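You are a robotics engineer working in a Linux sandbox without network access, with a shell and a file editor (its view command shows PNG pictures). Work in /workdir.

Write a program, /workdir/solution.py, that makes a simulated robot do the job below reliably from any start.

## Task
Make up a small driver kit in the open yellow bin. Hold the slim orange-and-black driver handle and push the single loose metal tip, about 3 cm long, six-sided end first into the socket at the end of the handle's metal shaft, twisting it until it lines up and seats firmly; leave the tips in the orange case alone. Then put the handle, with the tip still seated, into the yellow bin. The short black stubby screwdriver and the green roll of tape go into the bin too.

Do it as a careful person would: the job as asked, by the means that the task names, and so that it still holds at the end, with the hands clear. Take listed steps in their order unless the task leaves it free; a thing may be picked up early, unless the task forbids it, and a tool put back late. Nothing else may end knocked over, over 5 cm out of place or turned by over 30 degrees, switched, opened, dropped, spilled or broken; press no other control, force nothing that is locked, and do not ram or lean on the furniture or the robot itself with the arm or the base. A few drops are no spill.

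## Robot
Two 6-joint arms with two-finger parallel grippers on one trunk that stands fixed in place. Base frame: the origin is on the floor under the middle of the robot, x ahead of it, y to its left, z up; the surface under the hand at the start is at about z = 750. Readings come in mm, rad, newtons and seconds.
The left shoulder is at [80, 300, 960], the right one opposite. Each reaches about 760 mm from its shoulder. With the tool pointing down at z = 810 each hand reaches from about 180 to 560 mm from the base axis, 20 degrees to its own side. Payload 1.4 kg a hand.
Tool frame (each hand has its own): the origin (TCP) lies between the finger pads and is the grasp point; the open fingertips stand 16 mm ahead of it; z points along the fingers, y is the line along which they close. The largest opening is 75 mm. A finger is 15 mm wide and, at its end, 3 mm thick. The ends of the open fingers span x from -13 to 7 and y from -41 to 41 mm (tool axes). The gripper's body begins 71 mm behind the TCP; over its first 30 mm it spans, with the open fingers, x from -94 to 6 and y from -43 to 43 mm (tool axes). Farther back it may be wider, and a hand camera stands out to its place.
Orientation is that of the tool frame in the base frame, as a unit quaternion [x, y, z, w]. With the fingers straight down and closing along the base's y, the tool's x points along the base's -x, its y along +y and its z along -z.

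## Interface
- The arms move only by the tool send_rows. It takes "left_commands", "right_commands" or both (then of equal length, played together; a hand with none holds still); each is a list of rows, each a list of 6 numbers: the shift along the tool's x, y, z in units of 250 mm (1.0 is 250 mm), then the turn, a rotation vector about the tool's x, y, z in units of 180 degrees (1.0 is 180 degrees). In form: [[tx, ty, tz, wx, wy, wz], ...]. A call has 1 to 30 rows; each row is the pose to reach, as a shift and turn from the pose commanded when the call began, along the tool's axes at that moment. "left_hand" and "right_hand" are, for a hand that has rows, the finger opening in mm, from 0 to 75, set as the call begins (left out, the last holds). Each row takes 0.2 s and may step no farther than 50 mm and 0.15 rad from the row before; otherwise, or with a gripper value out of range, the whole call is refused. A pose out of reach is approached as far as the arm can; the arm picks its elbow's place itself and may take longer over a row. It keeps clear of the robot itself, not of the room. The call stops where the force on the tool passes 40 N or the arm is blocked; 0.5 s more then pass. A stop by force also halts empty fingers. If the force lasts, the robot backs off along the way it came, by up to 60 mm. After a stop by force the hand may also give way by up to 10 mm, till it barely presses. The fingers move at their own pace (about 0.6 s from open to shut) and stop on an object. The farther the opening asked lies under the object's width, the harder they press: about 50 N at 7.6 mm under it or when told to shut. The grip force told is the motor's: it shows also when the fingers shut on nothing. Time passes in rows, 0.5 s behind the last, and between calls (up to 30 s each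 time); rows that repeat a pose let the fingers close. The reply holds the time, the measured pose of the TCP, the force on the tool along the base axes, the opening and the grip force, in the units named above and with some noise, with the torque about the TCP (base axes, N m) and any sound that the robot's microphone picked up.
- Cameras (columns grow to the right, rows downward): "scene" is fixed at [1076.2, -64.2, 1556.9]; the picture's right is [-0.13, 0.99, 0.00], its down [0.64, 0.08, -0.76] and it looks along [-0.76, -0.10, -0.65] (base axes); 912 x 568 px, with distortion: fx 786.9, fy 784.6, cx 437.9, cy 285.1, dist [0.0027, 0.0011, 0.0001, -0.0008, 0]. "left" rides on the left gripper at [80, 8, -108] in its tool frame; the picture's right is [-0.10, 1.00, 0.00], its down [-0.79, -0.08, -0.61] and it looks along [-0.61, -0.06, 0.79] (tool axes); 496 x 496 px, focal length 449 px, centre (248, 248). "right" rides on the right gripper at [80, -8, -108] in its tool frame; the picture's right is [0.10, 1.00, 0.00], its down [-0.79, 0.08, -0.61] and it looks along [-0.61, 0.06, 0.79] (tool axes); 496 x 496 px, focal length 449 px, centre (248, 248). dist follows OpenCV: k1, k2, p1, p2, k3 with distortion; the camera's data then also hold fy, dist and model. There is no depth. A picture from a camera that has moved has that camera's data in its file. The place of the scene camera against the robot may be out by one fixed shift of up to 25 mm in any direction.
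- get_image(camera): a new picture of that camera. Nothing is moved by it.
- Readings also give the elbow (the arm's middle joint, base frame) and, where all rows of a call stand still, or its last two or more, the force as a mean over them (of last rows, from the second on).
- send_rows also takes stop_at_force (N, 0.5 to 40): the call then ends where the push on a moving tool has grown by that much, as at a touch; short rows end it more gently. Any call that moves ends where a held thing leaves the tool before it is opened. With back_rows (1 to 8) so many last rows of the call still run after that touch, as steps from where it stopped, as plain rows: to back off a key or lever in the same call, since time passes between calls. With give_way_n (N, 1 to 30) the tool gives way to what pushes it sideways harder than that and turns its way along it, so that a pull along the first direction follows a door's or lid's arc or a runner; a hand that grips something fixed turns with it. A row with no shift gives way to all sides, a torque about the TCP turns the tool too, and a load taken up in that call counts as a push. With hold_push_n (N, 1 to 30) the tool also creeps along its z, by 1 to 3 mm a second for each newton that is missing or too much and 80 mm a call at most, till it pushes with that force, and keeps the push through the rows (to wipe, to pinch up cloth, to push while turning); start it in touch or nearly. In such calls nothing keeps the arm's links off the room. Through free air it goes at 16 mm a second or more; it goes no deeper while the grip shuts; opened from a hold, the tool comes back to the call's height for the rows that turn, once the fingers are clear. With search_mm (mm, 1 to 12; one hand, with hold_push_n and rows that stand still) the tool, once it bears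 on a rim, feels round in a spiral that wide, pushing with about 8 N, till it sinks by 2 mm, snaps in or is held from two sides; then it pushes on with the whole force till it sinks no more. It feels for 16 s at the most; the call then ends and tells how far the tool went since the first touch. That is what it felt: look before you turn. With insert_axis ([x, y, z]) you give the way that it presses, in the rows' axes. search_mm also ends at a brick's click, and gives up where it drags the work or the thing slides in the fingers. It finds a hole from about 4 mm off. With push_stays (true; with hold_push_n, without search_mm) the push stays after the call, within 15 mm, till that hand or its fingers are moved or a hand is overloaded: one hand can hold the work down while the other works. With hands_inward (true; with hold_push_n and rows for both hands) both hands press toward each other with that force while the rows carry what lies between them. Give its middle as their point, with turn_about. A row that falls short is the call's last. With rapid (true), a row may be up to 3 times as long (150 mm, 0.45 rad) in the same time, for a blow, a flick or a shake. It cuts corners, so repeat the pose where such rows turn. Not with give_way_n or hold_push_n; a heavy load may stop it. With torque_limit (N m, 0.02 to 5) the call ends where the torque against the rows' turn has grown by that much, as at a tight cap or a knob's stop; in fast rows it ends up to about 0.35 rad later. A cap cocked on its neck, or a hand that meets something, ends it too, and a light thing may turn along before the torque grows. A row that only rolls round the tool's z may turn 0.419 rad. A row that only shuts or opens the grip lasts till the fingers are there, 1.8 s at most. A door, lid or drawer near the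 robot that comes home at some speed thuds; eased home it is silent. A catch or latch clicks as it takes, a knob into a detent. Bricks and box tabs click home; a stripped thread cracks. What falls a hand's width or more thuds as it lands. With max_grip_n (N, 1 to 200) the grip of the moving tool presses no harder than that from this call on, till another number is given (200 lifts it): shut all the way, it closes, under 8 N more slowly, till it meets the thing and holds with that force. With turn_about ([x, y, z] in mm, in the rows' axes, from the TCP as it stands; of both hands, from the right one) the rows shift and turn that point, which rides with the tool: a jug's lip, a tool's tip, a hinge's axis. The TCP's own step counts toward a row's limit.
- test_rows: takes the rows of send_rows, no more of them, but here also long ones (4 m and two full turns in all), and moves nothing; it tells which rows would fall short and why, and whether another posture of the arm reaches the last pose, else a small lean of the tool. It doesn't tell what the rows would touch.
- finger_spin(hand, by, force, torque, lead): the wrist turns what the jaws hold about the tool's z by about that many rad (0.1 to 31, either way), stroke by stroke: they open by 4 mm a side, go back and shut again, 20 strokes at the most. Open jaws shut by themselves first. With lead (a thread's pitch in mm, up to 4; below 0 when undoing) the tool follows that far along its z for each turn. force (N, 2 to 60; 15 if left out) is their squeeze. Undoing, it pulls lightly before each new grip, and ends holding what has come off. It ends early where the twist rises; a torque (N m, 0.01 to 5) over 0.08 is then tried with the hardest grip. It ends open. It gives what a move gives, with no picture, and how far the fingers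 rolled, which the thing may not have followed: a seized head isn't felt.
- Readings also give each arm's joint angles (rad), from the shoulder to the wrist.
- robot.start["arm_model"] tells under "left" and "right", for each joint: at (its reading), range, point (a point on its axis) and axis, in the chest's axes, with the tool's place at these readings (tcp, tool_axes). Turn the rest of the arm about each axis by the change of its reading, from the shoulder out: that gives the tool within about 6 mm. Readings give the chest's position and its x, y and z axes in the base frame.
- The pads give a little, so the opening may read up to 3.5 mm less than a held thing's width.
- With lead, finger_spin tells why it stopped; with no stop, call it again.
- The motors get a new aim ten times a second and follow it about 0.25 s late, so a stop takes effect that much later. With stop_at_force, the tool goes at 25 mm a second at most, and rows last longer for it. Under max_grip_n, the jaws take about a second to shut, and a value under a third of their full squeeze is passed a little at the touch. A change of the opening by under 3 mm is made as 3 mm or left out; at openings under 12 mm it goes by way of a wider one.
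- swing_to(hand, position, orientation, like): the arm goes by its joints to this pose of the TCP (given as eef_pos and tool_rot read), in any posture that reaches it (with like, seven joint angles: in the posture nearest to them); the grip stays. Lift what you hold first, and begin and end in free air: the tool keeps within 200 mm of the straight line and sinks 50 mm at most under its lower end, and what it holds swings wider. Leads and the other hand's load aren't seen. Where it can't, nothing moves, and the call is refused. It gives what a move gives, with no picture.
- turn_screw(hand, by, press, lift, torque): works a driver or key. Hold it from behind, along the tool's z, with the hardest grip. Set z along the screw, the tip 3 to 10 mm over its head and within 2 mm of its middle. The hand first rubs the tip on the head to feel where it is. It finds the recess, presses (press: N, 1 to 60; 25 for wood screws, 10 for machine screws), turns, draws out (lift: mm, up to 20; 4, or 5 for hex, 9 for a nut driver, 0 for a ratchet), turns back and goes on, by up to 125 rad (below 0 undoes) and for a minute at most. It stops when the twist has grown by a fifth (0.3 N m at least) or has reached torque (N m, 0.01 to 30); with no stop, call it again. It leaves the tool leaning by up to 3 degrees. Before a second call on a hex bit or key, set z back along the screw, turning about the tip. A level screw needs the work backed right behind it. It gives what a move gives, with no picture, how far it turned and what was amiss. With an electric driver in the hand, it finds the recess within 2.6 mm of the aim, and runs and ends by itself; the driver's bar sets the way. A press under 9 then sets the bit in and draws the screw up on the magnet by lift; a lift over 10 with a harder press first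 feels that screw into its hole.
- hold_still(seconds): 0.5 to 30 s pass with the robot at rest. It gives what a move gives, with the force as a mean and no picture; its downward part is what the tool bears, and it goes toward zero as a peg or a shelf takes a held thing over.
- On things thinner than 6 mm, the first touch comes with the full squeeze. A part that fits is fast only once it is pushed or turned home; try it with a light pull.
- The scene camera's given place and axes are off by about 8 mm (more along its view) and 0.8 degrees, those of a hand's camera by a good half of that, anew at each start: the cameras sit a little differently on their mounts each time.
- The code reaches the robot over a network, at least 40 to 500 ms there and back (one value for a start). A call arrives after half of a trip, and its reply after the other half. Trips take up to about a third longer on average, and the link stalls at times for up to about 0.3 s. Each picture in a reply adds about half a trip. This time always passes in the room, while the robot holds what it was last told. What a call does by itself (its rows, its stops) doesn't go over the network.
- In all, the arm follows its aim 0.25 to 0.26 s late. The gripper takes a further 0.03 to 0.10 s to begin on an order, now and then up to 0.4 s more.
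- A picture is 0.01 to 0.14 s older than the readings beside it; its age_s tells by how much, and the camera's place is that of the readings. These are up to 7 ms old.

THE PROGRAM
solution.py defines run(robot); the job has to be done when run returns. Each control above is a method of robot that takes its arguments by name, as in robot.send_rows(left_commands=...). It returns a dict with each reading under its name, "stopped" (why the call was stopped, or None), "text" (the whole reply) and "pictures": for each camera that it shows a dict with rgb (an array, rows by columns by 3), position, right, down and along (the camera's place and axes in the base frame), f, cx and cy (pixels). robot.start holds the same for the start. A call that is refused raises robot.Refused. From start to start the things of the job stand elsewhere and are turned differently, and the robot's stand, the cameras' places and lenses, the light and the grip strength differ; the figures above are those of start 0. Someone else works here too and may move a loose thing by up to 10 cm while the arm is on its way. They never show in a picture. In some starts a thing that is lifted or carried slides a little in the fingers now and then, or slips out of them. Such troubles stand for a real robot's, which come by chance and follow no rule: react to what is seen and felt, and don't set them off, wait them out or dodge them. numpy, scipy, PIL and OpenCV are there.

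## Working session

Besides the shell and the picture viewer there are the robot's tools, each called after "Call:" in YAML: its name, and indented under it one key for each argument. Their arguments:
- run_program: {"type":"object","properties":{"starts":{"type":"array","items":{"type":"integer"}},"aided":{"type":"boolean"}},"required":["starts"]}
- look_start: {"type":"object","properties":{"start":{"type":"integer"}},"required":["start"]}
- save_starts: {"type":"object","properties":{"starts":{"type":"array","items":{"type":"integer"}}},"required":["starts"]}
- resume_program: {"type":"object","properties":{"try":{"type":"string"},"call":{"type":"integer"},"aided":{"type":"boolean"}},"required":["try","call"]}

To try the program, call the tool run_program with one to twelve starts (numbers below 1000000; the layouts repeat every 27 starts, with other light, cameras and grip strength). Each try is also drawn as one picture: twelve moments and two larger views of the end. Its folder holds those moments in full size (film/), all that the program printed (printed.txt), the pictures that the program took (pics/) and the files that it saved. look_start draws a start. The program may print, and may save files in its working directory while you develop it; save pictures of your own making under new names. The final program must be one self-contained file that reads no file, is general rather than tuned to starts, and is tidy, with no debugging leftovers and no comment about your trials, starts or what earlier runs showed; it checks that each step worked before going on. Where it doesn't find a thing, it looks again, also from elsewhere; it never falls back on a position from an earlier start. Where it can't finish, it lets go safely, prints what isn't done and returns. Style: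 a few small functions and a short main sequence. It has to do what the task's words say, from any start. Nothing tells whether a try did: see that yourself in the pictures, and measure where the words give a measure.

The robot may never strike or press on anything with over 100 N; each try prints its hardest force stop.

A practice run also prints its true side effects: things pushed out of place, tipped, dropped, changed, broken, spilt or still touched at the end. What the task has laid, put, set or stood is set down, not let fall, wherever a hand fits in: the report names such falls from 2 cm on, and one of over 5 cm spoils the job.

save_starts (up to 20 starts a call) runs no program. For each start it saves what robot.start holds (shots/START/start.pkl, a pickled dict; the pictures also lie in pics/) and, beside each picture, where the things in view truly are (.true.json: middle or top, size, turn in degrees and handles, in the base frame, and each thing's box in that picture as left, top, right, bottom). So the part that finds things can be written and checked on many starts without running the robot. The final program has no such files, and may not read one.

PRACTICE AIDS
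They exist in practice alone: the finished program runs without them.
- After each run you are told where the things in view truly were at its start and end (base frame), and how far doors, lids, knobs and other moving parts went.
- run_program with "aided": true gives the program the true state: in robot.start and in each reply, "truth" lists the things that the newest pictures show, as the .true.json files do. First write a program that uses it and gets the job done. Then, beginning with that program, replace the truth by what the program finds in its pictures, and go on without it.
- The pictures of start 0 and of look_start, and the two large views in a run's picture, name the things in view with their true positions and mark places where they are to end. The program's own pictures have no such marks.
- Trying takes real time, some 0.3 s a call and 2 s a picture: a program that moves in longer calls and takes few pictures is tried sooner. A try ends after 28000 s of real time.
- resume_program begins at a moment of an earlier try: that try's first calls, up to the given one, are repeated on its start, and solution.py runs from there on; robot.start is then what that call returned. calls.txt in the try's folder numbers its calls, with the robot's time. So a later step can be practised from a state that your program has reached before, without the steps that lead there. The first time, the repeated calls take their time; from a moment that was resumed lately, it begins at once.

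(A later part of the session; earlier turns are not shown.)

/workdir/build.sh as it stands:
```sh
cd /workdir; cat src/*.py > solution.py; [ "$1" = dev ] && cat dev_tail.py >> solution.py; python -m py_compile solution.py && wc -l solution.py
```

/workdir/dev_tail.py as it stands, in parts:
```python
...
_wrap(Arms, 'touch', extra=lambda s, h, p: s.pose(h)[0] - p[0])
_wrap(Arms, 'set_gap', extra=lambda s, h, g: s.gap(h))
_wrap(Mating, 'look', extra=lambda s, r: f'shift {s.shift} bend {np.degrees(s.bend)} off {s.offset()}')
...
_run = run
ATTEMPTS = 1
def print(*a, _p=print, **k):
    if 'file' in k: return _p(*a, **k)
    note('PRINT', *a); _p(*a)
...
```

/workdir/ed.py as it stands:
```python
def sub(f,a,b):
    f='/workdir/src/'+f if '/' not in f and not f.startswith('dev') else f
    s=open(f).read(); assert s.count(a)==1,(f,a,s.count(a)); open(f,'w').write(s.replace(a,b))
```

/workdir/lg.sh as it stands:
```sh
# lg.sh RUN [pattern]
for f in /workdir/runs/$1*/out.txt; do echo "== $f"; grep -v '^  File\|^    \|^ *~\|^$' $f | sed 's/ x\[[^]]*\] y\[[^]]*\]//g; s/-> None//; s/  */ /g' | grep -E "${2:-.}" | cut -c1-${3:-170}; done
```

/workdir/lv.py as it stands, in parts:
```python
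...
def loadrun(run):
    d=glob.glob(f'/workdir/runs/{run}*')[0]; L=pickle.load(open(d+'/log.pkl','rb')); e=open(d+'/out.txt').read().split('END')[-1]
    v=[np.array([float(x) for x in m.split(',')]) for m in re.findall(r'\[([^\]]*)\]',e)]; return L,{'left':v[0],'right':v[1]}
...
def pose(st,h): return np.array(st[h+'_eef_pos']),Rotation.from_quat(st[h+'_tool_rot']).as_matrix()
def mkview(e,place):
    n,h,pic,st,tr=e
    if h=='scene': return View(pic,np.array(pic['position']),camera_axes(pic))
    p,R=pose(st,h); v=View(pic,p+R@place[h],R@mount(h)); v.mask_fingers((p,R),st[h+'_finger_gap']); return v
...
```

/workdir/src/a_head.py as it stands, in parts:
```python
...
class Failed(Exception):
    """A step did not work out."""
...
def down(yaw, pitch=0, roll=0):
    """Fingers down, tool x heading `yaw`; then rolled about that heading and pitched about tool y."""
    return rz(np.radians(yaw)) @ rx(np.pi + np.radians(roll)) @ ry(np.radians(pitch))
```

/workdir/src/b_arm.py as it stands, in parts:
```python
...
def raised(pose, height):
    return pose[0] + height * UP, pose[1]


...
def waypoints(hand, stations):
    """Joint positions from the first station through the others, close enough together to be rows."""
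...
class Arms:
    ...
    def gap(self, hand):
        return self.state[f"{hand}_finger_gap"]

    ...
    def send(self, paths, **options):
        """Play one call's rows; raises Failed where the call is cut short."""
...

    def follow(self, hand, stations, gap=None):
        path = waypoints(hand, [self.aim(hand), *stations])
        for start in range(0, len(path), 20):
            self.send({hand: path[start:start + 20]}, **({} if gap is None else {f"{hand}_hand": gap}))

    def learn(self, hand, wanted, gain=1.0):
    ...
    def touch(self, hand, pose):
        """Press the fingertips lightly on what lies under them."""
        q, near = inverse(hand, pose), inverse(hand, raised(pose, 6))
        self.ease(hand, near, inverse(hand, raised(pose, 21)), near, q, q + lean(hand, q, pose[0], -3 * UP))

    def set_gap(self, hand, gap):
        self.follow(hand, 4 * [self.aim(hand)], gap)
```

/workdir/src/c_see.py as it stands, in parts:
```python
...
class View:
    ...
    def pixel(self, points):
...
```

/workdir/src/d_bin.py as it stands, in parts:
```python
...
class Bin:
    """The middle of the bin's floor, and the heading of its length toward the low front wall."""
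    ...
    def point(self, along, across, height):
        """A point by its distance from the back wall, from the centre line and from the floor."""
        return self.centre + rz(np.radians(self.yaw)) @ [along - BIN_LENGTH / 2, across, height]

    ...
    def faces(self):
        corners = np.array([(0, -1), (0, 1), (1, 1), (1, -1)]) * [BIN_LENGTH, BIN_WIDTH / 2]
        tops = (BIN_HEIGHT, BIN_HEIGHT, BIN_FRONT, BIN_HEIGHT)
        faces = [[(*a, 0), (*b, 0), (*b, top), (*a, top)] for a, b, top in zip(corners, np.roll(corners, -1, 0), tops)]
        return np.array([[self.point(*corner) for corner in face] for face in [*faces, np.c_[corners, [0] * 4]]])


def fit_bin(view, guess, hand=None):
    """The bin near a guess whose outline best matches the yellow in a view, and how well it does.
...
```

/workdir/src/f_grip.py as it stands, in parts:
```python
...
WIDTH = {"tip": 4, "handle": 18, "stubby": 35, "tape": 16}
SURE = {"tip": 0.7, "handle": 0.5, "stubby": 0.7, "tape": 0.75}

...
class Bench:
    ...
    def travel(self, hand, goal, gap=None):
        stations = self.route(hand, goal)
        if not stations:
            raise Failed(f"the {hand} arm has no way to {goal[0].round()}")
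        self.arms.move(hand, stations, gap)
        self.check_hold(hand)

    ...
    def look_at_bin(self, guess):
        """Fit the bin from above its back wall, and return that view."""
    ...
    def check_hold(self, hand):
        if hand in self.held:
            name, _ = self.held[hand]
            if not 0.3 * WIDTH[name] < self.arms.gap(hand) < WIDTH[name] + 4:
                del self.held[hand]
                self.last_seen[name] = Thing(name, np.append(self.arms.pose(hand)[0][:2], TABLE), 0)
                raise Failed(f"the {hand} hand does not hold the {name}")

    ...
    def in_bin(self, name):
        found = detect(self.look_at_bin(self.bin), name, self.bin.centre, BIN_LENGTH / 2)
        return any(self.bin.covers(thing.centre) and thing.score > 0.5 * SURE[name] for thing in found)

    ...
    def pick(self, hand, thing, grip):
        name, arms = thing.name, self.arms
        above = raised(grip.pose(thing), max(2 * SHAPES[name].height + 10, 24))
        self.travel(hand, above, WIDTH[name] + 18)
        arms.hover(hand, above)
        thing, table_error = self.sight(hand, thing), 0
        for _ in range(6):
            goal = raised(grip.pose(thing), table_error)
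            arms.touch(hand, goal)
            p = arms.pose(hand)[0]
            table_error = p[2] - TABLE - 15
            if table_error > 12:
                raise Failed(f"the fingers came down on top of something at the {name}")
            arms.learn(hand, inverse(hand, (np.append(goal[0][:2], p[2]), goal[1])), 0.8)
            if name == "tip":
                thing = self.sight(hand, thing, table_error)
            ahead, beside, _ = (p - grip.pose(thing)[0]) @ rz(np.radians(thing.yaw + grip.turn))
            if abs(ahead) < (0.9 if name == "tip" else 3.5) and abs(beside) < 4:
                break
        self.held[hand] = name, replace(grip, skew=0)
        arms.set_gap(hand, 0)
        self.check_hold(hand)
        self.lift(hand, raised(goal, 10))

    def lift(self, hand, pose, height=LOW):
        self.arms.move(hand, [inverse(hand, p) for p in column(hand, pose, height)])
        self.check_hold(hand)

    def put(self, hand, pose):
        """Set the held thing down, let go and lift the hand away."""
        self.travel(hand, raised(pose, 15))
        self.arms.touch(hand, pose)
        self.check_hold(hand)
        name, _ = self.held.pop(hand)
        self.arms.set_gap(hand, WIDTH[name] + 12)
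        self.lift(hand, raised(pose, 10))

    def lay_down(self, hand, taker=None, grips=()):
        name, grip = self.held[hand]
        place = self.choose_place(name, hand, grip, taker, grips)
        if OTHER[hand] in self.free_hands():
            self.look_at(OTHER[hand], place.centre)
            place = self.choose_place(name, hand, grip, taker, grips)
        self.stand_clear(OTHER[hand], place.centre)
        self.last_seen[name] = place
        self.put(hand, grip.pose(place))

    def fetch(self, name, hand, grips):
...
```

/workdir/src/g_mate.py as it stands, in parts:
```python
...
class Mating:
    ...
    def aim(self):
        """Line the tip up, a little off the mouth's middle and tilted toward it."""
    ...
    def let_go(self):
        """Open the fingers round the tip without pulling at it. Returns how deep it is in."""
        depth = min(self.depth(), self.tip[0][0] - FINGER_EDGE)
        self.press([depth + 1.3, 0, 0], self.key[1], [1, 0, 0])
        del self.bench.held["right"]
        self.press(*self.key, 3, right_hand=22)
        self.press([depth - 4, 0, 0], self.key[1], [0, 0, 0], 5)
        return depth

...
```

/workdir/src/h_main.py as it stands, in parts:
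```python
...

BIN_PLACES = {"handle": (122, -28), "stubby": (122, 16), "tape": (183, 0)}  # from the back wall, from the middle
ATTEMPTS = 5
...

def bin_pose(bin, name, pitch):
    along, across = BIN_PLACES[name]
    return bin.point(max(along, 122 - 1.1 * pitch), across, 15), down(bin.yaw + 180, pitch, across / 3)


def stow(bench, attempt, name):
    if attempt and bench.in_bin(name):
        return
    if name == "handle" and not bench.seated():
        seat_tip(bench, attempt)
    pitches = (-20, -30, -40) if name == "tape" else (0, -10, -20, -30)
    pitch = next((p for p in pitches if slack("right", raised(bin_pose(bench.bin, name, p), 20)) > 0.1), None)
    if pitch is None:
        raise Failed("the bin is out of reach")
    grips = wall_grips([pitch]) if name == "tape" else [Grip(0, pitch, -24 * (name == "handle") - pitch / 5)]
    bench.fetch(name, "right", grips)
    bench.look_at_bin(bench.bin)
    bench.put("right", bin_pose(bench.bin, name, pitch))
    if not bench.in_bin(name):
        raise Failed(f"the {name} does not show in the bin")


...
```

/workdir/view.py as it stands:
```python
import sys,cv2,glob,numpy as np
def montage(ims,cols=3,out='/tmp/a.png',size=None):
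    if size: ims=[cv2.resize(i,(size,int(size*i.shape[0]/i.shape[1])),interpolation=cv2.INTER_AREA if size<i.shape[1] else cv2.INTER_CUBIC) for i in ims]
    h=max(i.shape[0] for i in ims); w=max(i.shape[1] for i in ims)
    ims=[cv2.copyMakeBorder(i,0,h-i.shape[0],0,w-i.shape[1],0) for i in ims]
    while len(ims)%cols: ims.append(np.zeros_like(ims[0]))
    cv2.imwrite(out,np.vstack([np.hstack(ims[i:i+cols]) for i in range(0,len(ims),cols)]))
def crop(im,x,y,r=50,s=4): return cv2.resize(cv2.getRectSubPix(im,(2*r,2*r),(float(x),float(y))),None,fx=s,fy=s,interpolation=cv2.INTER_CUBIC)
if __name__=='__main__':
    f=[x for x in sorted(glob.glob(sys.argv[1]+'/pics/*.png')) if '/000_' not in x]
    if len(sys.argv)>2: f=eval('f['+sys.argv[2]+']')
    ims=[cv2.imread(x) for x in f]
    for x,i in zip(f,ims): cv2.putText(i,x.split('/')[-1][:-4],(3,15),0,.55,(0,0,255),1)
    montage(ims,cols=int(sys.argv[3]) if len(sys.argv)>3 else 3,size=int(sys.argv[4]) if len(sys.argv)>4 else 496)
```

```bash
cd /workdir; sh lg.sh 028 . 150 | awk '/HEARD/{f=1} f' | grep -v 'candidates\|choose_place'; grep -n "^1[4-9][0-9] " runs/028*/calls.txt | sed -n '25,40p' | cut -c1-100 >/dev/null
```

```text
[93] HEARD snap
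[93] press (9.21, 0, 0) (1.50, 0, 0) (5, 0, 0) off [13.2 1.4 0.2] ['snap'] gap 2.7
[94] press (10.36, 0, 0) [1.5 0. 0. ] (1, 0, 0) off [9.7 1.8 0.2] ['snap'] gap 2.7
[95] press [10.4 0. 0. ] [1.5 0. 0. ] [1. 0. 0.] 3 off [10.3 -4.6 2.5] ['snap'] gap 21.8
[96] press (5.06, 0, 0) [1.5 0. 0. ] (0, 0, 0) 5 off [ 7.5 -7.8 1.1] ['snap'] gap 21.8
[97] lay_down left right (G(0,-10,-22.0,0,0))
 [109] put left [416.5 56.1 765. ]
 [114] touch left [416.5 56.1 765. ] [-0.2 -0.4 1.9]
 [115] set_gap left 30 30.4
[116] find handle
[127] choose_grip handle[418. 46.] 120 s1.00 right (G(0,-10,-22.0,0,0)) -> G(0,-10,-22.0,0,0) 
[127] pick right handle[418. 46.] 120 s1.00 G(0,-10,-22.0,0,0)
 [132] sight right handle[418. 46.] 120 s1.00 -> handle[419. 38.6] 123 s0.72 
 [133] touch right [431. 20.1 765. ] [-1. 0.3 1.5]
 [134] set_gap right 0 17.6
[135] look_at_bin bin[ 508. -417.] 4.6
 [139] fit_bin bin[ 508. -417.] 4.6 [ 408.3 -426.1 975.1] -> (bin[ 506.6 -420.8] 4.4, 0.92) 
[139] put right [ 524.1 -447.6 768. ]
 [143] touch right [ 524.1 -447.6 768. ] [ 7.1 -11.8 38.7]
 [144] set_gap right 30 29.2
[145] look_at_bin bin[ 506.6 -420.8] 4.4
 [148] fit_bin bin[ 506.6 -420.8] 4.4 [ 406.1 -426.7 966.4] -> (bin[ 512.9 -435.7] 5.4, 0.97) 
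[148] in_bin handle -> True 
[148] find stubby
[157] choose_grip stubby[438.4 223. ] 299 s0.96 right (G(0,0,0.0,0,0)) 
[158] choose_grip stubby[438.4 223. ] 299 s0.96 left list24 -> G(180,0,0.0,0,0) 
[158] pick left stubby[438.4 223. ] 299 s0.96 G(180,0,0.0,0,0)
 [162] sight left stubby[438.4 223. ] 299 s0.96 -> stubby[436.6 231.4] 301 s0.84 
 [163] touch left [436.6 231.4 765. ] [-0.9 -1.6 -0.1]
 [164] set_gap left 0 34.3
[165] lay_down left right (G(0,0,0.0,0,0))
 [178] put left [450. 50. 765.]
 [183] touch left [450. 50. 765.] [ 1.6 -0.5 5.8]
 [184] STOP stopped in row 2 (left hand): the force on the tool passed its limit at 40 N (the readings are from after the stop); the commanded pose is
 [184] !! set_gap Failed('a move was cut short: stopped in row 2 (left hand): the force on the tool passed its limit at 40 N (the readings are from af
[184] PRINT Setback: a move was cut short: stopped in row 2 (left hand): the force on the tool passed its limit at 40 N (the readings are from after t
[185] set_gap left 59.60 59.3
[195] PRINT Not done: the stubby is not in the bin.
[195] find tape
[205] choose_grip tape[483.6 -89.8] 0 s0.96 right list24 -> G(120,-20,4.0,24,0) 
[205] pick right tape[483.6 -89.8] 0 s0.96 G(120,-20,4.0,24,0)
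 [209] sight right tape[483.6 -89.8] 0 s0.96 -> tape[480. -87.2] 0 s0.86 
 [210] touch right [457.2 -95.7 765. ] [1. 0.2 1.9]
 [211] set_gap right 0 16.0
[212] look_at_bin bin[ 512.9 -435.7] 5.4
 [216] fit_bin bin[ 512.9 -435.7] 5.4 [ 412.2 -443.7 972.6] -> (bin[ 507.5 -434.4] 6.3, 0.90) 
[216] put right [ 572.6 -427.3 768. ]
 [220] touch right [ 572.6 -427.3 768. ] [1.1 1.9 3.1]
 [221] set_gap right 28 28.5
[222] look_at_bin bin[ 507.5 -434.4] 6.3
 [226] fit_bin bin[ 507.5 -434.4] 6.3 [ 409.1 -444.5 976. ] -> (bin[ 515.1 -433.7] 6.6, 0.96) 
[226] in_bin tape -> True 
[227] set_gap left 71.30 71.4
[237] END {'left': array([ 79.3, 5.1, -101.9]), 'right': array([ 75.5, -3.9, -99.8])} 24
```

View /workdir/runs/028_start0/film.png

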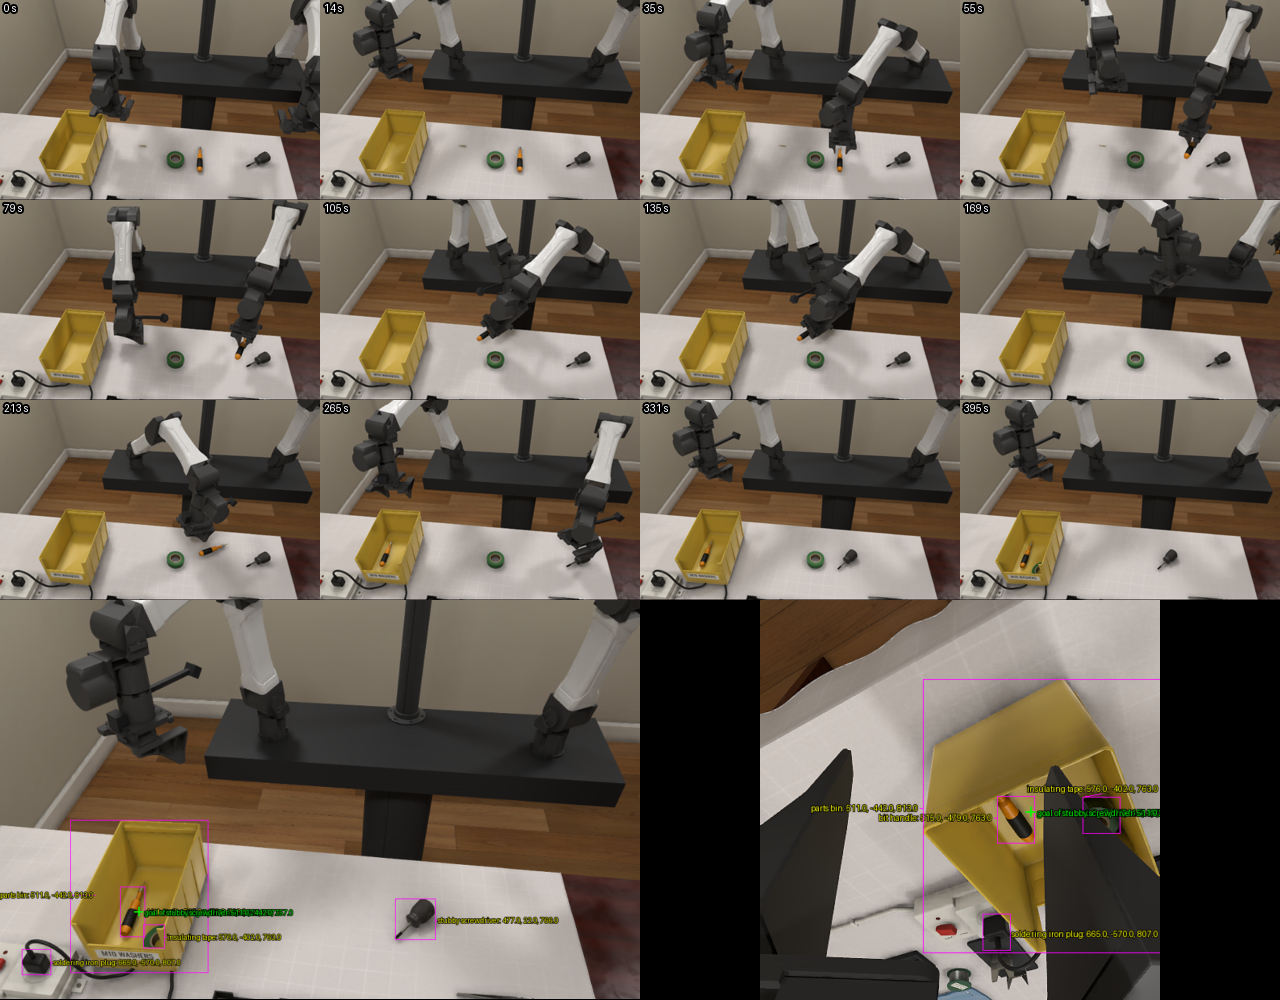

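```bash
cd /workdir; sed -n '139,146p;181,186p' runs/028*/calls.txt | cut -c1-150; cat > solution.py <<'E'
import cv2,numpy as np
def run(robot):
    s=robot.start; print({k:v for k,v in s.items() if k.startswith(('left_c','left_e','left_f','right_c','right_e','right_f','left_t','right_t'))})
    ims=[]
    for c in ('scene','left','right'):
        cv2.imwrite(f'x_{c}.png',robot.get_image(camera=c)['pictures'][c]['rgb'][...,::-1])
    if s['left_finger_gap']<40:
        r=robot.send_rows(left_commands=[[0]*6]*6,left_hand=47); print(r['text'][:900])
E
```

```text
139 231.7 s get_image
140 232.5 s test_rows
141 237.3 s send_rows
142 238.3 s send_rows
143 241.2 s send_rows
144 243.0 s send_rows
145 244.6 s send_rows
146 244.9 s test_rows
181 310.2 s send_rows
182 313.0 s send_rows
183 315.8 s send_rows
184 316.8 s send_rows
185 318.6 s send_rows
186 320.3 s send_rows
```

Call:
resume_program:
  try: "028_start0"
  call: 143

```text
start 0: the program ran to its end; ended at 243 s after 3 calls; force stops 0; side effects: bit handle is still touched; parts bin is still touched; bit does not stay where it was left; picture: runs/029_start0/film.png
truly, at the start (base frame, mm): bit handle middle [470.0, 0.0, 759.0], turned -90.0 degrees; parts bin middle [507.0, -428.0, 816.0], turned 91.0 degrees; insulating tape middle [485.0, -86.0, 759.0], turned -180.0 degrees; stubby screwdriver middle [458.0, 200.0, 766.0], turned -57.0 degrees; T10 star bit middle [430.0, -215.0, 752.0], turned -90.0 degrees; tweezers leg middle [602.0, 153.0, 754.0], turned to -0.0 degrees (shut 0.0, open 6.0); small plastic cup middle [650.0, 380.0, 772.0], turned 90.0 degrees; tweezers middle [608.0, 156.0, 754.0], turned 90.0 degrees; steel parts dish middle [680.0, 200.0, 759.0],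 turned 86.0 degrees; soldering iron plug middle [665.0, -570.0, 807.0], turned 90.0 degrees; soldering iron cord middle [781.0, -377.0, 778.0]; disc drive tray middle [783.0, -404.0, 764.0], slid to 0.0 (shut 0.0, open 95.0); laptop bottom shell middle [781.0, -117.0, 775.0], turned 90.0 degrees; disc drive middle [794.0, -407.0, 765.0], turned 97.0 degrees; palm rest middle [802.0, -411.0, 756.0], turned 90.0 degrees; laptop display middle [796.0, -131.0, 758.0], turned 90.0 degrees
truly, at the end (base frame, mm): bit handle middle [510.0, -463.0, 801.0], turned -89.0 degrees; parts bin middle [508.0, -431.0, 816.0], turned 91.0 degrees; insulating tape middle [485.0, -86.0, 759.0], turned -180.0 degrees; stubby screwdriver middle [458.0, 200.0, 766.0], turned -57.0 degrees; soldering iron plug middle [665.0, -570.0, 807.0], turned 90.0 degrees; bench socket switch middle [665.0, -649.0, 789.0], turned to -14.0 degrees (shut -14.0, open 14.0); soldering iron cord middle [782.0, -376.0, 778.0]; disc drive middle [794.0, -407.0, 765.0], turned 97.0 degrees; palm rest middle [802.0, -411.0, 756.0], turned 90.0 degrees; laptop bottom shell middle [781.0, -117.0, 775.0], turned 90.0 degrees; laptop display middle [796.0, -131.0, 758.0], turned 90.0 degrees; keyboard brush middle [963.0, -417.0, 761.0], turned 99.0 degrees; alcohol bottle middle [650.0, 670.0, 813.0], turned 90.0 degrees
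truly, parts that move: tweezers leg turns from 0 (shut) to 6 (open) degrees: -0 at the start, -0 to -0 on the way, -0 at the end; disc drive tray slides from 0 (shut) to 95 (open) mm: 0 at the start, 0 to 0 on the way, 0 at the end; bench socket switch turns from -14 (shut) to 14 (open) degrees: -14 at the start, -14 to -14 on the way, -14 at the end; bit case lid turns from 0 (shut) to 180 (open) degrees: 180 at the start, 180 to 180 on the way, 180 at the end
{'left_eef_pos': [306.3, 441.5, 973.5], 'left_tool_rot': [-0.259, 0.966, 0.004, 0.003], 'left_contact_force': [1.7, 0.8, 0.7], 'left_finger_gap': 74.5, 'left_finger_force': 0.1, 'left_elbow': [124.1, 337.1, 1218.0], 'right_eef_pos': [531.2, -459.2, 806.6], 'right_tool_rot': [-0.027, 0.993, 0.053, 0.104], 'right_contact_force': [-8.7, 4.0, 17.7], 'right_finger_gap': 17.6, 'right_finger_force': 50.1, 'right_elbow': [295.0, -385.9, 1089.1]}
```

Call:
resume_program:
  try: "028_start0"
  call: 183

```text
start 0: the program ran to its end; ended at 319 s after 4 calls; force stops 0; side effects: none; picture: runs/030_start0/film.png
truly, at the start (base frame, mm): bit handle middle [470.0, 0.0, 759.0], turned -90.0 degrees; parts bin middle [507.0, -428.0, 816.0], turned 91.0 degrees; insulating tape middle [485.0, -86.0, 759.0], turned -180.0 degrees; stubby screwdriver middle [458.0, 200.0, 766.0], turned -57.0 degrees; T10 star bit middle [430.0, -215.0, 752.0], turned -90.0 degrees; tweezers leg middle [602.0, 153.0, 754.0], turned to -0.0 degrees (shut 0.0, open 6.0); small plastic cup middle [650.0, 380.0, 772.0], turned 90.0 degrees; tweezers middle [608.0, 156.0, 754.0], turned 90.0 degrees; steel parts dish middle [680.0, 200.0, 759.0], turned 86.0 degrees; soldering iron plug middle [665.0, -570.0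, 807.0], turned 90.0 degrees; soldering iron cord middle [781.0, -377.0, 778.0]; disc drive tray middle [783.0, -404.0, 764.0], slid to 0.0 (shut 0.0, open 95.0); laptop bottom shell middle [781.0, -117.0, 775.0], turned 90.0 degrees; disc drive middle [794.0, -407.0, 765.0], turned 97.0 degrees; palm rest middle [802.0, -411.0, 756.0], turned 90.0 degrees; laptop display middle [796.0, -131.0, 758.0], turned 90.0 degrees
truly, at the end (base frame, mm): bit handle middle [511.0, -481.0, 764.0], turned -88.0 degrees; parts bin middle [507.0, -444.0, 813.0], turned 92.0 degrees; insulating tape middle [485.0, -86.0, 759.0], turned -180.0 degrees; stubby screwdriver middle [477.0, 22.0, 766.0], turned -41.0 degrees; tweezers middle [608.0, 156.0, 754.0], turned 90.0 degrees; tweezers leg middle [602.0, 153.0, 754.0], turned to -0.0 degrees (shut 0.0, open 6.0); laptop bottom shell middle [781.0, -117.0, 775.0], turned 90.0 degrees; laptop display middle [796.0, -131.0, 758.0], turned 90.0 degrees; soldering iron plug middle [665.0, -570.0, 807.0], turned 90.0 degrees
truly, parts that move: tweezers leg turns from 0 (shut) to 6 (open) degrees: -0 at the start, -0 to -0 on the way, -0 at the end; disc drive tray slides from 0 (shut) to 95 (open) mm: 0 at the start, 0 to 0 on the way, 0 at the end; bench socket switch turns from -14 (shut) to 14 (open) degrees: -14 at the start, -14 to -14 on the way, -14 at the end; multimeter dial turns from 0 (shut) to 120 (open) degrees: 0 at the start, 0 to 0 on the way, 0 at the end
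{'left_eef_pos': [452.2, 49.5, 771.0], 'left_tool_rot': [0.342, 0.94, -0.003, 0.005], 'left_contact_force': [3.4, -2.5, 4.9], 'left_finger_gap': 33.5, 'left_finger_force': 44.6, 'left_elbow': [278.1, 158.1, 1069.0], 'right_eef_pos': [306.0, -441.7, 971.7], 'right_tool_rot': [0.26, 0.965, -0.003, -0.002], 'right_contact_force': [2.9, -0.3, 0.7], 'right_finger_gap': 74.9, 'right_finger_force': 0.0, 'right_elbow': [126.0, -337.9, 1218.1]}
t: 318.8
left_eef_pos: [452.0, 49.4, 767.5]
left_tool_rot: [0.342, 0.94, -0.003, 0.005]
left_contact_force: [0.6, 0.7, 4.6]
left_mean force: [-0.43, 0.36, 4.36]
left_moment: [-0.04, 0.07, 0.01]
left_finger_gap: 47.6
left_finger_force: 0.1
left_joint angles: [0.579, 1.152, 0.0, 0.895, 1.084, 1.567, -0.119]
left_elbow: [279.1, 156.9, 1066.9]
right_eef_pos: [305.9, -441.7, 971.7]
right_tool_rot: [0.26, 0.965, -0.003, -0.002]
right_contact_force: [2.1, -0.7, 0.0]
right_mean force: [2.45, -1.03, 0.66]
right_moment: [0.0, -0.01, -0.09]
right_finger_gap: 74.9
right_finger_force: 0.1
right_joint angles: [-0.52, 0.213, 0.0, 1.621, 1.309, 1.578, 0.007]
right_elbow: [126.0, -337.9, 1218.1]
left joints allow a turn about the tool's z of: [1.92, -2.269]
chest position: [0.1, 0.0, 959.9]
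chest axes: [[1.0, 0.0, 0.0001], [0.0, 1.0, 0.0], [-0.0001, 0.0, 1.0]]
```

```bash
cd /workdir; python - <<'E'
from view import *
a=[cv2.imread(f'runs/029_start0/x_{c}.png') for c in ('scene','right')]; b=[cv2.imread(f'runs/030_start0/x_{c}.png') for c in ('scene','left')]
ims=[crop(a[0],200,380,124,2),a[1],crop(b[0],560,400,124,2),b[1]]
montage([(255*(i/255.)**.7).astype(np.uint8) for i in ims],4,size=400)
E
cp /tmp/a.png /tmp/b.png; python - <<'E'
from lv import *
L,place=loadrun('028'); ims=[]
for e in L:
    if e[0] in (9,139,148,226):
        v=mkview(e,place); p=pose(e[3],'right')[0]; b=Bin(np.array([508,-420,753.]),4.5); b,m=fit_bin(v,b,p); im=np.ascontiguousarray(e[2]['rgb'][...,::-1]); print(e[0],b,m,p)
        for f in v.pixel(b.faces()): cv2.polylines(im,[f.round().astype(np.int32)],True,(255,0,0),1)
        ims.append(im)
montage(ims,4,size=400); cv2.imwrite('/tmp/a.png',np.vstack([cv2.imread('/tmp/b.png'),cv2.imread('/tmp/a.png')]))
E
```

```text
139 Bin(centre=array([ 507.2, -420.7,  753. ]), yaw=np.float64(4.479469324835584)) 0.91513467 [ 408.3 -426.1  975.1]
148 Bin(centre=array([ 511.3, -435.9,  753. ]), yaw=np.float64(5.417648652138577)) 0.96468836 [ 406.1 -426.7  966.4]
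226 Bin(centre=array([ 515.4, -433.6,  753. ]), yaw=np.float64(6.632807772234523)) 0.9554088 [ 409.1 -444.5  976. ]
```

View /tmp/a.png

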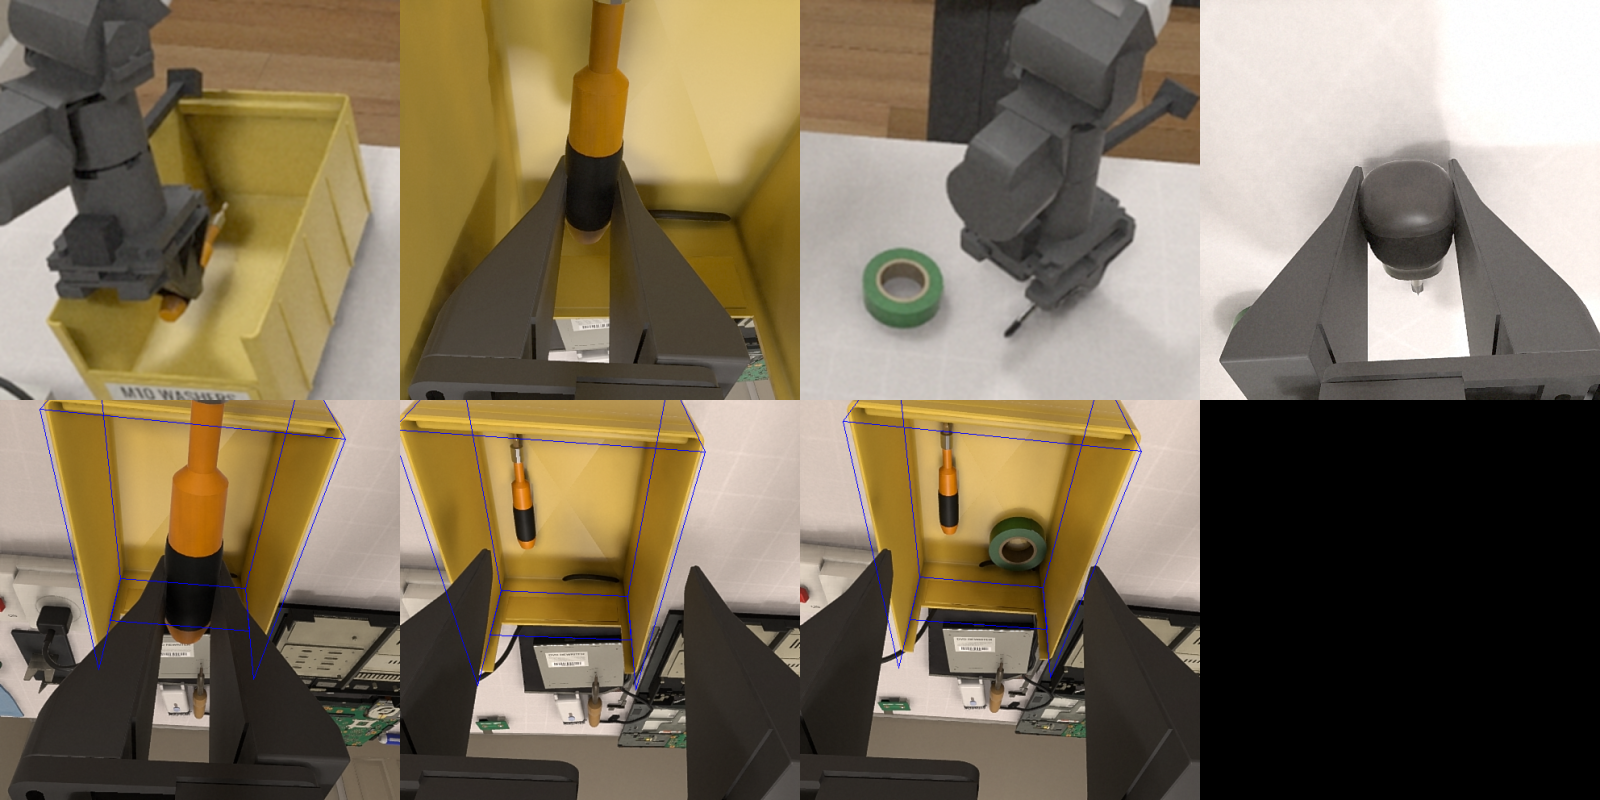

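```bash
cd /workdir; python - <<'E'
from ed import sub
sub('h_main.py','''def bin_pose(bin, name, pitch):
    along, across = BIN_PLACES[name]
    return bin.point(max(along, 122 - 1.1 * pitch), across, 15), down(bin.yaw + 180, pitch, across / 3)
''','''def bin_pose(bin, name, pitch, spread=1):
    """Where the hand sets a thing down in the bin, leaning so that its body stays between the walls."""
    along, across = np.array(BIN_PLACES[name]) * [1, spread]
    return bin.point(max(along, 122 - 1.1 * pitch), across, 15), down(bin.yaw + 180, pitch, -0.62 * across)
''')
sub('h_main.py','(122, -28), "stubby": (122, 16)','(122, -26), "stubby": (122, 18)')
sub('h_main.py','''    bench.look_at_bin(bench.bin)
    bench.put("right", bin_pose(bench.bin, name, pitch))
    if not bench.in_bin(name):
''','''    for spread, leeway in ((1, 15), (0.6, 22), (0, 40)):
        bench.look_at_bin(bench.bin)
        if bench.put("right", bin_pose(bench.bin, name, pitch, spread), leeway):
            break
    if not bench.in_bin(name):
''')
sub('f_grip.py','''    def put(self, hand, pose):
        """Set the held thing down, let go and lift the hand away."""
        self.travel(hand, raised(pose, 15))
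        self.arms.touch(hand, pose)
        self.check_hold(hand)
        name, _ = self.held.pop(hand)
        self.arms.set_gap(hand, WIDTH[name] + 12)
        self.lift(hand, raised(pose, 10))
''','''    def put(self, hand, pose, leeway):
        """Set the held thing down and let go, unless the hand is stopped more than `leeway` too high."""
        self.travel(hand, raised(pose, 20))
        self.arms.touch(hand, pose)
        self.check_hold(hand)
        too_high = self.arms.pose(hand)[0][2] - pose[0][2]
        if too_high < leeway:
            name, _ = self.held.pop(hand)
            self.arms.set_gap(hand, WIDTH[name] + 12)
        self.lift(hand, raised(pose, max(too_high, 0) + 10))
        return hand not in self.held
''')
sub('f_grip.py','''        self.put(hand, grip.pose(place))
''','''        if not self.put(hand, grip.pose(place), 25):
            raise Failed(f"something lies where the {name} was to go")
''')
sub('b_arm.py','''    def follow(self, hand, stations, gap=None):
        path = waypoints(hand, [self.aim(hand), *stations])
        for start in range(0, len(path), 20):
            self.send({hand: path[start:start + 20]}, **({} if gap is None else {f"{hand}_hand": gap}))
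''','''    def follow(self, hand, stations, gap=None, **options):
        path = waypoints(hand, [self.aim(hand), *stations])
        if gap is not None:
            options[f"{hand}_hand"] = gap
        for start in range(0, len(path), 20):
            self.send({hand: path[start:start + 20]}, **options)
''')
sub('b_arm.py','''    def set_gap(self, hand, gap):
        self.follow(hand, 4 * [self.aim(hand)], gap)
''','''    def set_gap(self, hand, gap, squeeze=200):
        self.follow(hand, 5 * [self.aim(hand)], gap, max_grip_n=squeeze)
''')
sub('f_grip.py','arms.set_gap(hand, 0)','arms.set_gap(hand, 0, SQUEEZE[name])')
sub('f_grip.py','SURE = {','SQUEEZE = {"tip": 200, "handle": 200, "stubby": 25, "tape": 25}\nSURE = {')
sub('g_mate.py','right_hand=22','right_hand=28')
sub('dev_tail.py','ATTEMPTS = 1','ATTEMPTS = 2')
sub('dev_tail.py','lambda s, h, g: s.gap(h)','lambda s, h, *g: s.gap(h)')
E
sh build.sh dev
```

```text
1319 solution.py
```

Call:
run_program:
  starts: [1,2,3]

```text
start 1: the program ran to its end; ended at 266 s after 206 calls; force stops 2, the hardest at 51 N; side effects: none; picture: runs/031_start1/film.png
truly, at the start (base frame, mm): bit handle middle [470.0, 150.0, 759.0], turned -90.0 degrees; parts bin middle [507.0, -278.0, 816.0], turned 91.0 degrees; insulating tape middle [366.0, -22.0, 759.0], turned -26.0 degrees; stubby screwdriver middle [428.0, 233.0, 766.0], turned -57.0 degrees; tweezers leg middle [602.0, 303.0, 754.0], turned to -0.0 degrees (shut 0.0, open 6.0); tweezers middle [608.0, 306.0, 754.0], turned 90.0 degrees; T10 star bit middle [430.0, -65.0, 752.0], turned -90.0 degrees; steel parts dish middle [680.0, 350.0, 759.0], turned 86.0 degrees; soldering iron plug middle [665.0, -420.0, 807.0], turned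 90.0 degrees; bench socket switch middle [665.0, -499.0, 789.0], turned to -14.0 degrees (shut -14.0, open 14.0)
truly, at the end (base frame, mm): bit handle middle [512.0, 58.0, 759.0], turned 149.0 degrees; parts bin middle [511.0, -277.0, 813.0], turned 93.0 degrees; insulating tape middle [591.0, -303.0, 765.0], turned 14.0 degrees; stubby screwdriver middle [489.0, -263.0, 771.0], turned 179.0 degrees; soldering iron plug middle [665.0, -420.0, 807.0], turned 90.0 degrees; bench socket switch middle [665.0, -499.0, 789.0], turned to -14.0 degrees (shut -14.0, open 14.0)
truly, parts that move: tweezers leg turns from 0 (shut) to 6 (open) degrees: -0 at the start, -0 to -0 on the way, -0 at the end; bench socket switch turns from -14 (shut) to 14 (open) degrees: -14 at the start, -14 to -14 on the way, -14 at the end; disc drive tray slides from 0 (shut) to 95 (open) mm: 0 at the start, 0 to 0 on the way, 0 at the end; disc drive eject button slides from 0 (shut) to 2 (open) mm: -0 at the start, -0 to -0 on the way, -0 at the end; bit case lid turns from 0 (shut) to 180 (open) degrees: 180 at the start, 180 to 180 on the way, 180 at the end
Setback: a move was cut short: out of reach.
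Setback: the right arm has no way to [ 403. -278.  975.].
Not done: the handle is not in the bin.
Not done: the tip is not seated in the handle.

start 2: the program ran to its end; ended at 231 s after 159 calls; force stops 7, the hardest at 44 N; side effects: none; picture: runs/031_start2/film.png
truly, at the start (base frame, mm): bit handle middle [470.0, 200.0, 759.0], turned -90.0 degrees; parts bin middle [507.0, -228.0, 816.0], turned 91.0 degrees; insulating tape middle [472.0, 119.0, 759.0], turned -102.0 degrees; stubby screwdriver middle [446.0, 276.0, 766.0], turned -81.0 degrees; tweezers leg middle [602.0, 353.0, 754.0], turned to -0.0 degrees (shut 0.0, open 6.0); tweezers middle [608.0, 356.0, 754.0], turned 90.0 degrees; steel parts dish middle [680.0, 400.0, 759.0], turned 86.0 degrees; T10 star bit middle [430.0, -15.0, 752.0], turned -90.0 degrees; small plastic cup middle [650.0, 580.0, 772.0], turned 90.0 degrees; foam swab middle [668.0, 634.0, 753.0], turned 1.0 degrees
truly, at the end (base frame, mm): bit handle middle [480.0, 406.0, 760.0], turned -166.0 degrees; parts bin middle [529.0, -248.0, 816.0], turned 98.0 degrees; insulating tape middle [472.0, 119.0, 759.0], turned -102.0 degrees; stubby screwdriver middle [440.0, 276.0, 766.0], turned -73.0 degrees; T10 star bit middle [427.0, -15.0, 752.0], turned -111.0 degrees; laptop bottom shell middle [781.0, 83.0, 775.0], turned 90.0 degrees; laptop display middle [796.0, 69.0, 758.0], turned 90.0 degrees; soldering iron cord middle [785.0, -174.0, 784.0]; display hinge rail middle [840.0, -115.0, 754.0], turned 177.0 degrees; tweezers middle [608.0, 356.0, 754.0], turned 90.0 degrees; disc drive middle [794.0, -207.0, 765.0], turned 97.0 degrees; tweezers leg middle [602.0, 353.0,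 754.0], turned to -0.0 degrees (shut 0.0, open 6.0); palm rest middle [802.0, -211.0, 756.0], turned 90.0 degrees; grey aerial wire middle [941.0, 3.0, 769.0]; steel parts dish middle [680.0, 400.0, 759.0], turned 86.0 degrees; laptop speaker middle [833.0, 324.0, 756.0], turned 105.0 degrees
truly, parts that move: tweezers leg turns from 0 (shut) to 6 (open) degrees: -0 at the start, -0 to -0 on the way, -0 at the end; bench socket switch turns from -14 (shut) to 14 (open) degrees: -14 at the start, -14 to -14 on the way, -14 at the end; disc drive eject button slides from 0 (shut) to 2 (open) mm: -0 at the start, -0 to -0 on the way, -0 at the end; disc drive tray slides from 0 (shut) to 95 (open) mm: 0 at the start, 0 to 0 on the way, 0 at the end
Setback: a move was cut short: out of reach.
Setback: the right arm has no way to [ 403. -227.  975.].
Not done: the handle is not in the bin.
Setback: a move was cut short: stopped in row 5 (left hand): the held thing left the tool; the commanded pose is now the measured one.
Setback: the right arm has no way to [ 403. -227.  975.].
Not done: the stubby is not in the bin.
Setback: the right arm has no way to [ 302. -440.  975.].
Setback: the right arm has no way to [ 403. -227.  975.].
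Not done: the tape is not in the bin.
Not done: the tip is not seated in the handle.

start 3: the program ran to its end; ended at 184 s after 230 calls; force stops 7, the hardest at 50 N; side effects: stubby driver is still touched; picture: runs/031_start3/film.png
truly, at the start (base frame, mm): bit handle middle [420.0, 100.0, 759.0], turned -90.0 degrees; parts bin middle [457.0, -328.0, 816.0], turned 91.0 degrees; insulating tape middle [483.0, -12.0, 759.0], turned 19.0 degrees; stubby screwdriver middle [454.0, 191.0, 766.0], turned -33.0 degrees; tweezers leg middle [552.0, 253.0, 754.0], turned to -0.0 degrees (shut 0.0, open 6.0); tweezers middle [558.0, 256.0, 754.0], turned 90.0 degrees; T10 star bit middle [380.0, -115.0, 752.0], turned -90.0 degrees; steel parts dish middle [630.0, 300.0, 759.0], turned 86.0 degrees; small plastic cup middle [600.0, 480.0, 772.0], turned 90.0 degrees; foam swab middle [618.0, 534.0, 753.0], turned 1.0 degrees; disc drive eject button middle [679.0, -328.0, 765.0], slid to -0.0 (shut 0.0, open 2.0); modem card middle [778.0, 265.0, 754.0], turned 78.0 degrees; laptop speaker middle [783.0, 224.0, 756.0], turned 105.0 degrees; multimeter middle [662.0, 600.0, 770.0], turned 90.0 degrees; multimeter dial middle [669.0, 600.0, 783.0], turned to 0.0 degrees (shut 0.0, open 120.0); soldering iron cord middle [731.0, -277.0, 778.0]
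truly, at the end (base frame, mm): bit handle middle [467.0, 320.0, 760.0], turned -164.0 degrees; parts bin middle [457.0, -328.0, 816.0], turned 91.0 degrees; insulating tape middle [483.0, -12.0, 759.0], turned 19.0 degrees; stubby screwdriver middle [447.0, 293.0, 835.0], turned 0.0 degrees; tweezers leg middle [552.0, 253.0, 754.0], turned to -0.0 degrees (shut 0.0, open 6.0); tweezers middle [558.0, 256.0, 754.0], turned 90.0 degrees; steel parts dish middle [630.0, 300.0, 759.0], turned 86.0 degrees; laptop bottom shell middle [731.0, -17.0, 775.0], turned 90.0 degrees; laptop display middle [746.0, -31.0, 758.0], turned 90.0 degrees; small plastic cup middle [600.0, 480.0, 772.0], turned 90.0 degrees; disc drive eject button middle [679.0, -328.0, 765.0], slid to -0.0 (shut 0.0, open 2.0); soldering iron cord middle [731.0, -277.0, 778.0]; disc drive tray middle [733.0, -304.0, 764.0], slid to 0.0 (shut 0.0, open 95.0); foam swab middle [618.0, 534.0, 753.0], turned 1.0 degrees; disc drive middle [744.0, -307.0, 765.0], turned 97.0 degrees; display hinge rail middle [790.0, -215.0, 754.0], turned 177.0 degrees
truly, parts that move: tweezers leg turns from 0 (shut) to 6 (open) degrees: -0 at the start, -0 to -0 on the way, -0 at the end; disc drive eject button slides from 0 (shut) to 2 (open) mm: -0 at the start, -0 to -0 on the way, -0 at the end; multimeter dial turns from 0 (shut) to 120 (open) degrees: 0 at the start, 0 to 0 on the way, 0 at the end; disc drive tray slides from 0 (shut) to 95 (open) mm: 0 at the start, 0 to 0 on the way, 0 at the end; bit case lid turns from 0 (shut) to 180 (open) degrees: 180 at the start, 180 to 180 on the way, 180 at the end
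Setback: a move was cut short: out of reach.
Setback: the right arm has no way to [ 356. -326.  975.].
Not done: the handle is not in the bin.
Setback: the right arm has no way to [ 302. -440.  975.].
Setback: the right arm has no way to [ 356. -326.  975.].
Not done: the stubby is not in the bin.
Setback: the tape was not found.
Setback: the right arm has no way to [ 356. -326.  975.].
Not done: the tape is not in the bin.
Not done: the tip is not seated in the handle.
```

```bash
cd /workdir; sh lg.sh 031_start1 'STOP|test|!!|PRINT|meet|lay_down|put' 330 | head -30; sh lg.sh 031_start3 'STOP|test|!!|meet|lay_down' 330 | head -14
```

```text
== /workdir/runs/031_start1/out.txt
 [56] STOP None ['row 3 (row 3: joint 6 at its end (1 is at the shoulder); short by 7.0 mm and 0.07 rad)']
 [56] !! touch Failed('a move was cut short: out of reach')
[56] PRINT Setback: a move was cut short: out of reach.
[59] STOP stopped in row 11 (right hand): the force on the tool passed its limit at 46 N (the readings are from after the stop); the commanded pose is now the measured one []
[59] lay_down left
 [60] test right hand would fall short: row 9 (row 9: joint 4, 6 at its end (1 is at the shoulder); short by 18.0 mm and 0.07 rad; another po
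 [61] test right hand would fall short: row 8, 9 (row 8: joint 4, 6 at its end (1 is at the shoulder); short by 18.0 mm and 0.087 rad; anothe
 [62] test right hand would fall short: row 8, 9 (row 8: joint 4, 6 at its end (1 is at the shoulder); short by 8.0 mm and 0.035 rad; another
 [63] test right hand would fall short: row 8, 9 (row 8: joint 4, 6 at its end (1 is at the shoulder); short by 8.0 mm and 0.035 rad; another
 [64] test right hand would fall short: row 8, 9 (row 8: joint 4, 6 at its end (1 is at the shoulder); short by 8.0 mm and 0.035 rad; another
 [64] !! lay_down Failed('the right arm has no way to [ 302. -440. 975.]')
[65] test right hand would fall short: row 8, 9 (row 8: joint 4, 6 at its end (1 is at the shoulder); short by 8.0 mm and 0.035 rad; another
[65] lay_down left
 [66] test right hand would fall short: row 9 (row 9: joint 4, 6 at its end (1 is at the shoulder); short by 18.0 mm and 0.07 rad; another po
 [67] test right hand would fall short: row 8, 9 (row 8: joint 4, 6 at its end (1 is at the shoulder); short by 18.0 mm and 0.087 rad; anothe
 [68] test right hand would fall short: row 8, 9 (row 8: joint 4, 6 at its end (1 is at the shoulder); short by 8.0 mm and 0.035 rad; another
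 [69] test right hand would fall short: row 8, 9 (row 8: joint 4, 6 at its end (1 is at the shoulder); short by 8.0 mm and 0.035 rad; another
 [70] test right hand would fall short: row 8, 9 (row 8: joint 4, 6 at its end (1 is at the shoulder); short by 8.0 mm and 0.035 rad; another
 [70] !! lay_down Failed('the right arm has no way to [ 302. -440. 975.]')
[71] test right hand would fall short: row 8, 9 (row 8: joint 4, 6 at its end (1 is at the shoulder); short by 8.0 mm and 0.035 rad; another
 [72] test right hand would fall short: row 9 (row 9: joint 4, 6 at its end (1 is at the shoulder); short by 18.0 mm and 0.07 rad; another po
 [72] !! look_at_bin Failed('the right arm has no way to [ 403. -278. 975.]')
[72] PRINT Setback: the right arm has no way to [ 403. -278. 975.].
[75] STOP stopped in row 8 (right hand): the force on the tool passed its limit at 51 N (the readings are from after the stop); the commanded pose is now the measured one []
[75] lay_down left
 [83] put left [513.5 56.1 765. ] 25
[98] PRINT Not done: the handle is not in the bin.
[115] lay_down left right (G(0,0,0.0,0,0))
 [126] put left [390. 110. 765.] 25
== /workdir/runs/031_start3/out.txt
 [53] STOP None ['row 4 (row 4: joint 6 at its end (1 is at the shoulder); short by 5.0 mm and 0.07 rad)']
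 [53] !! touch Failed('a move was cut short: out of reach')
[56] STOP stopped in row 11 (right hand): the force on the tool passed its limit at 49 N (the readings are from after the stop); the commanded pose is now the measured one []
[56] lay_down left
 [59] test right hand would fall short: row 7, 8, 9, 10, 11, 12, 13, 14, 15 (row 7: joint 6 at its end (1 is at the shoulder); short by 16.0 
 [60] test right hand would fall short: row 7, 8, 9, 10, 11, 12, 13, 14, 15 (row 7: joint 6 at its end (1 is at the shoulder); short by 16.0 
[69] test right hand would fall short: row 7, 8, 9, 10, 11, 12, 13, 14, 15 (row 7: joint 6 at its end (1 is at the shoulder); short by 7.0 m
[72] test right hand would fall short: row 7, 8, 9, 10, 11, 12, 13, 14, 15 (row 7: joint 6 at its end (1 is at the shoulder); short by 7.0 m
 [73] test right hand would fall short: row 7, 8, 9, 10, 11, 12, 13, 14, 15 (row 7: joint 6 at its end (1 is at the shoulder); short by 16.0 
 [73] !! look_at_bin Failed('the right arm has no way to [ 356. -326. 975.]')
[77] STOP stopped in row 6 (right hand): the force on the tool passed its limit at 50 N (the readings are from after the stop); the commanded pose is now the measured one []
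[80] test right hand would fall short: row 5, 6, 7, 8, 9, 10, 11, 12, 13, 14 (row 5: joint 6 at its end (1 is at the shoulder); short by 2.0
[83] test right hand would fall short: row 5, 6, 7, 8, 9, 10, 11, 12, 13, 14 (row 5: joint 6 at its end (1 is at the shoulder); short by 2.0
```

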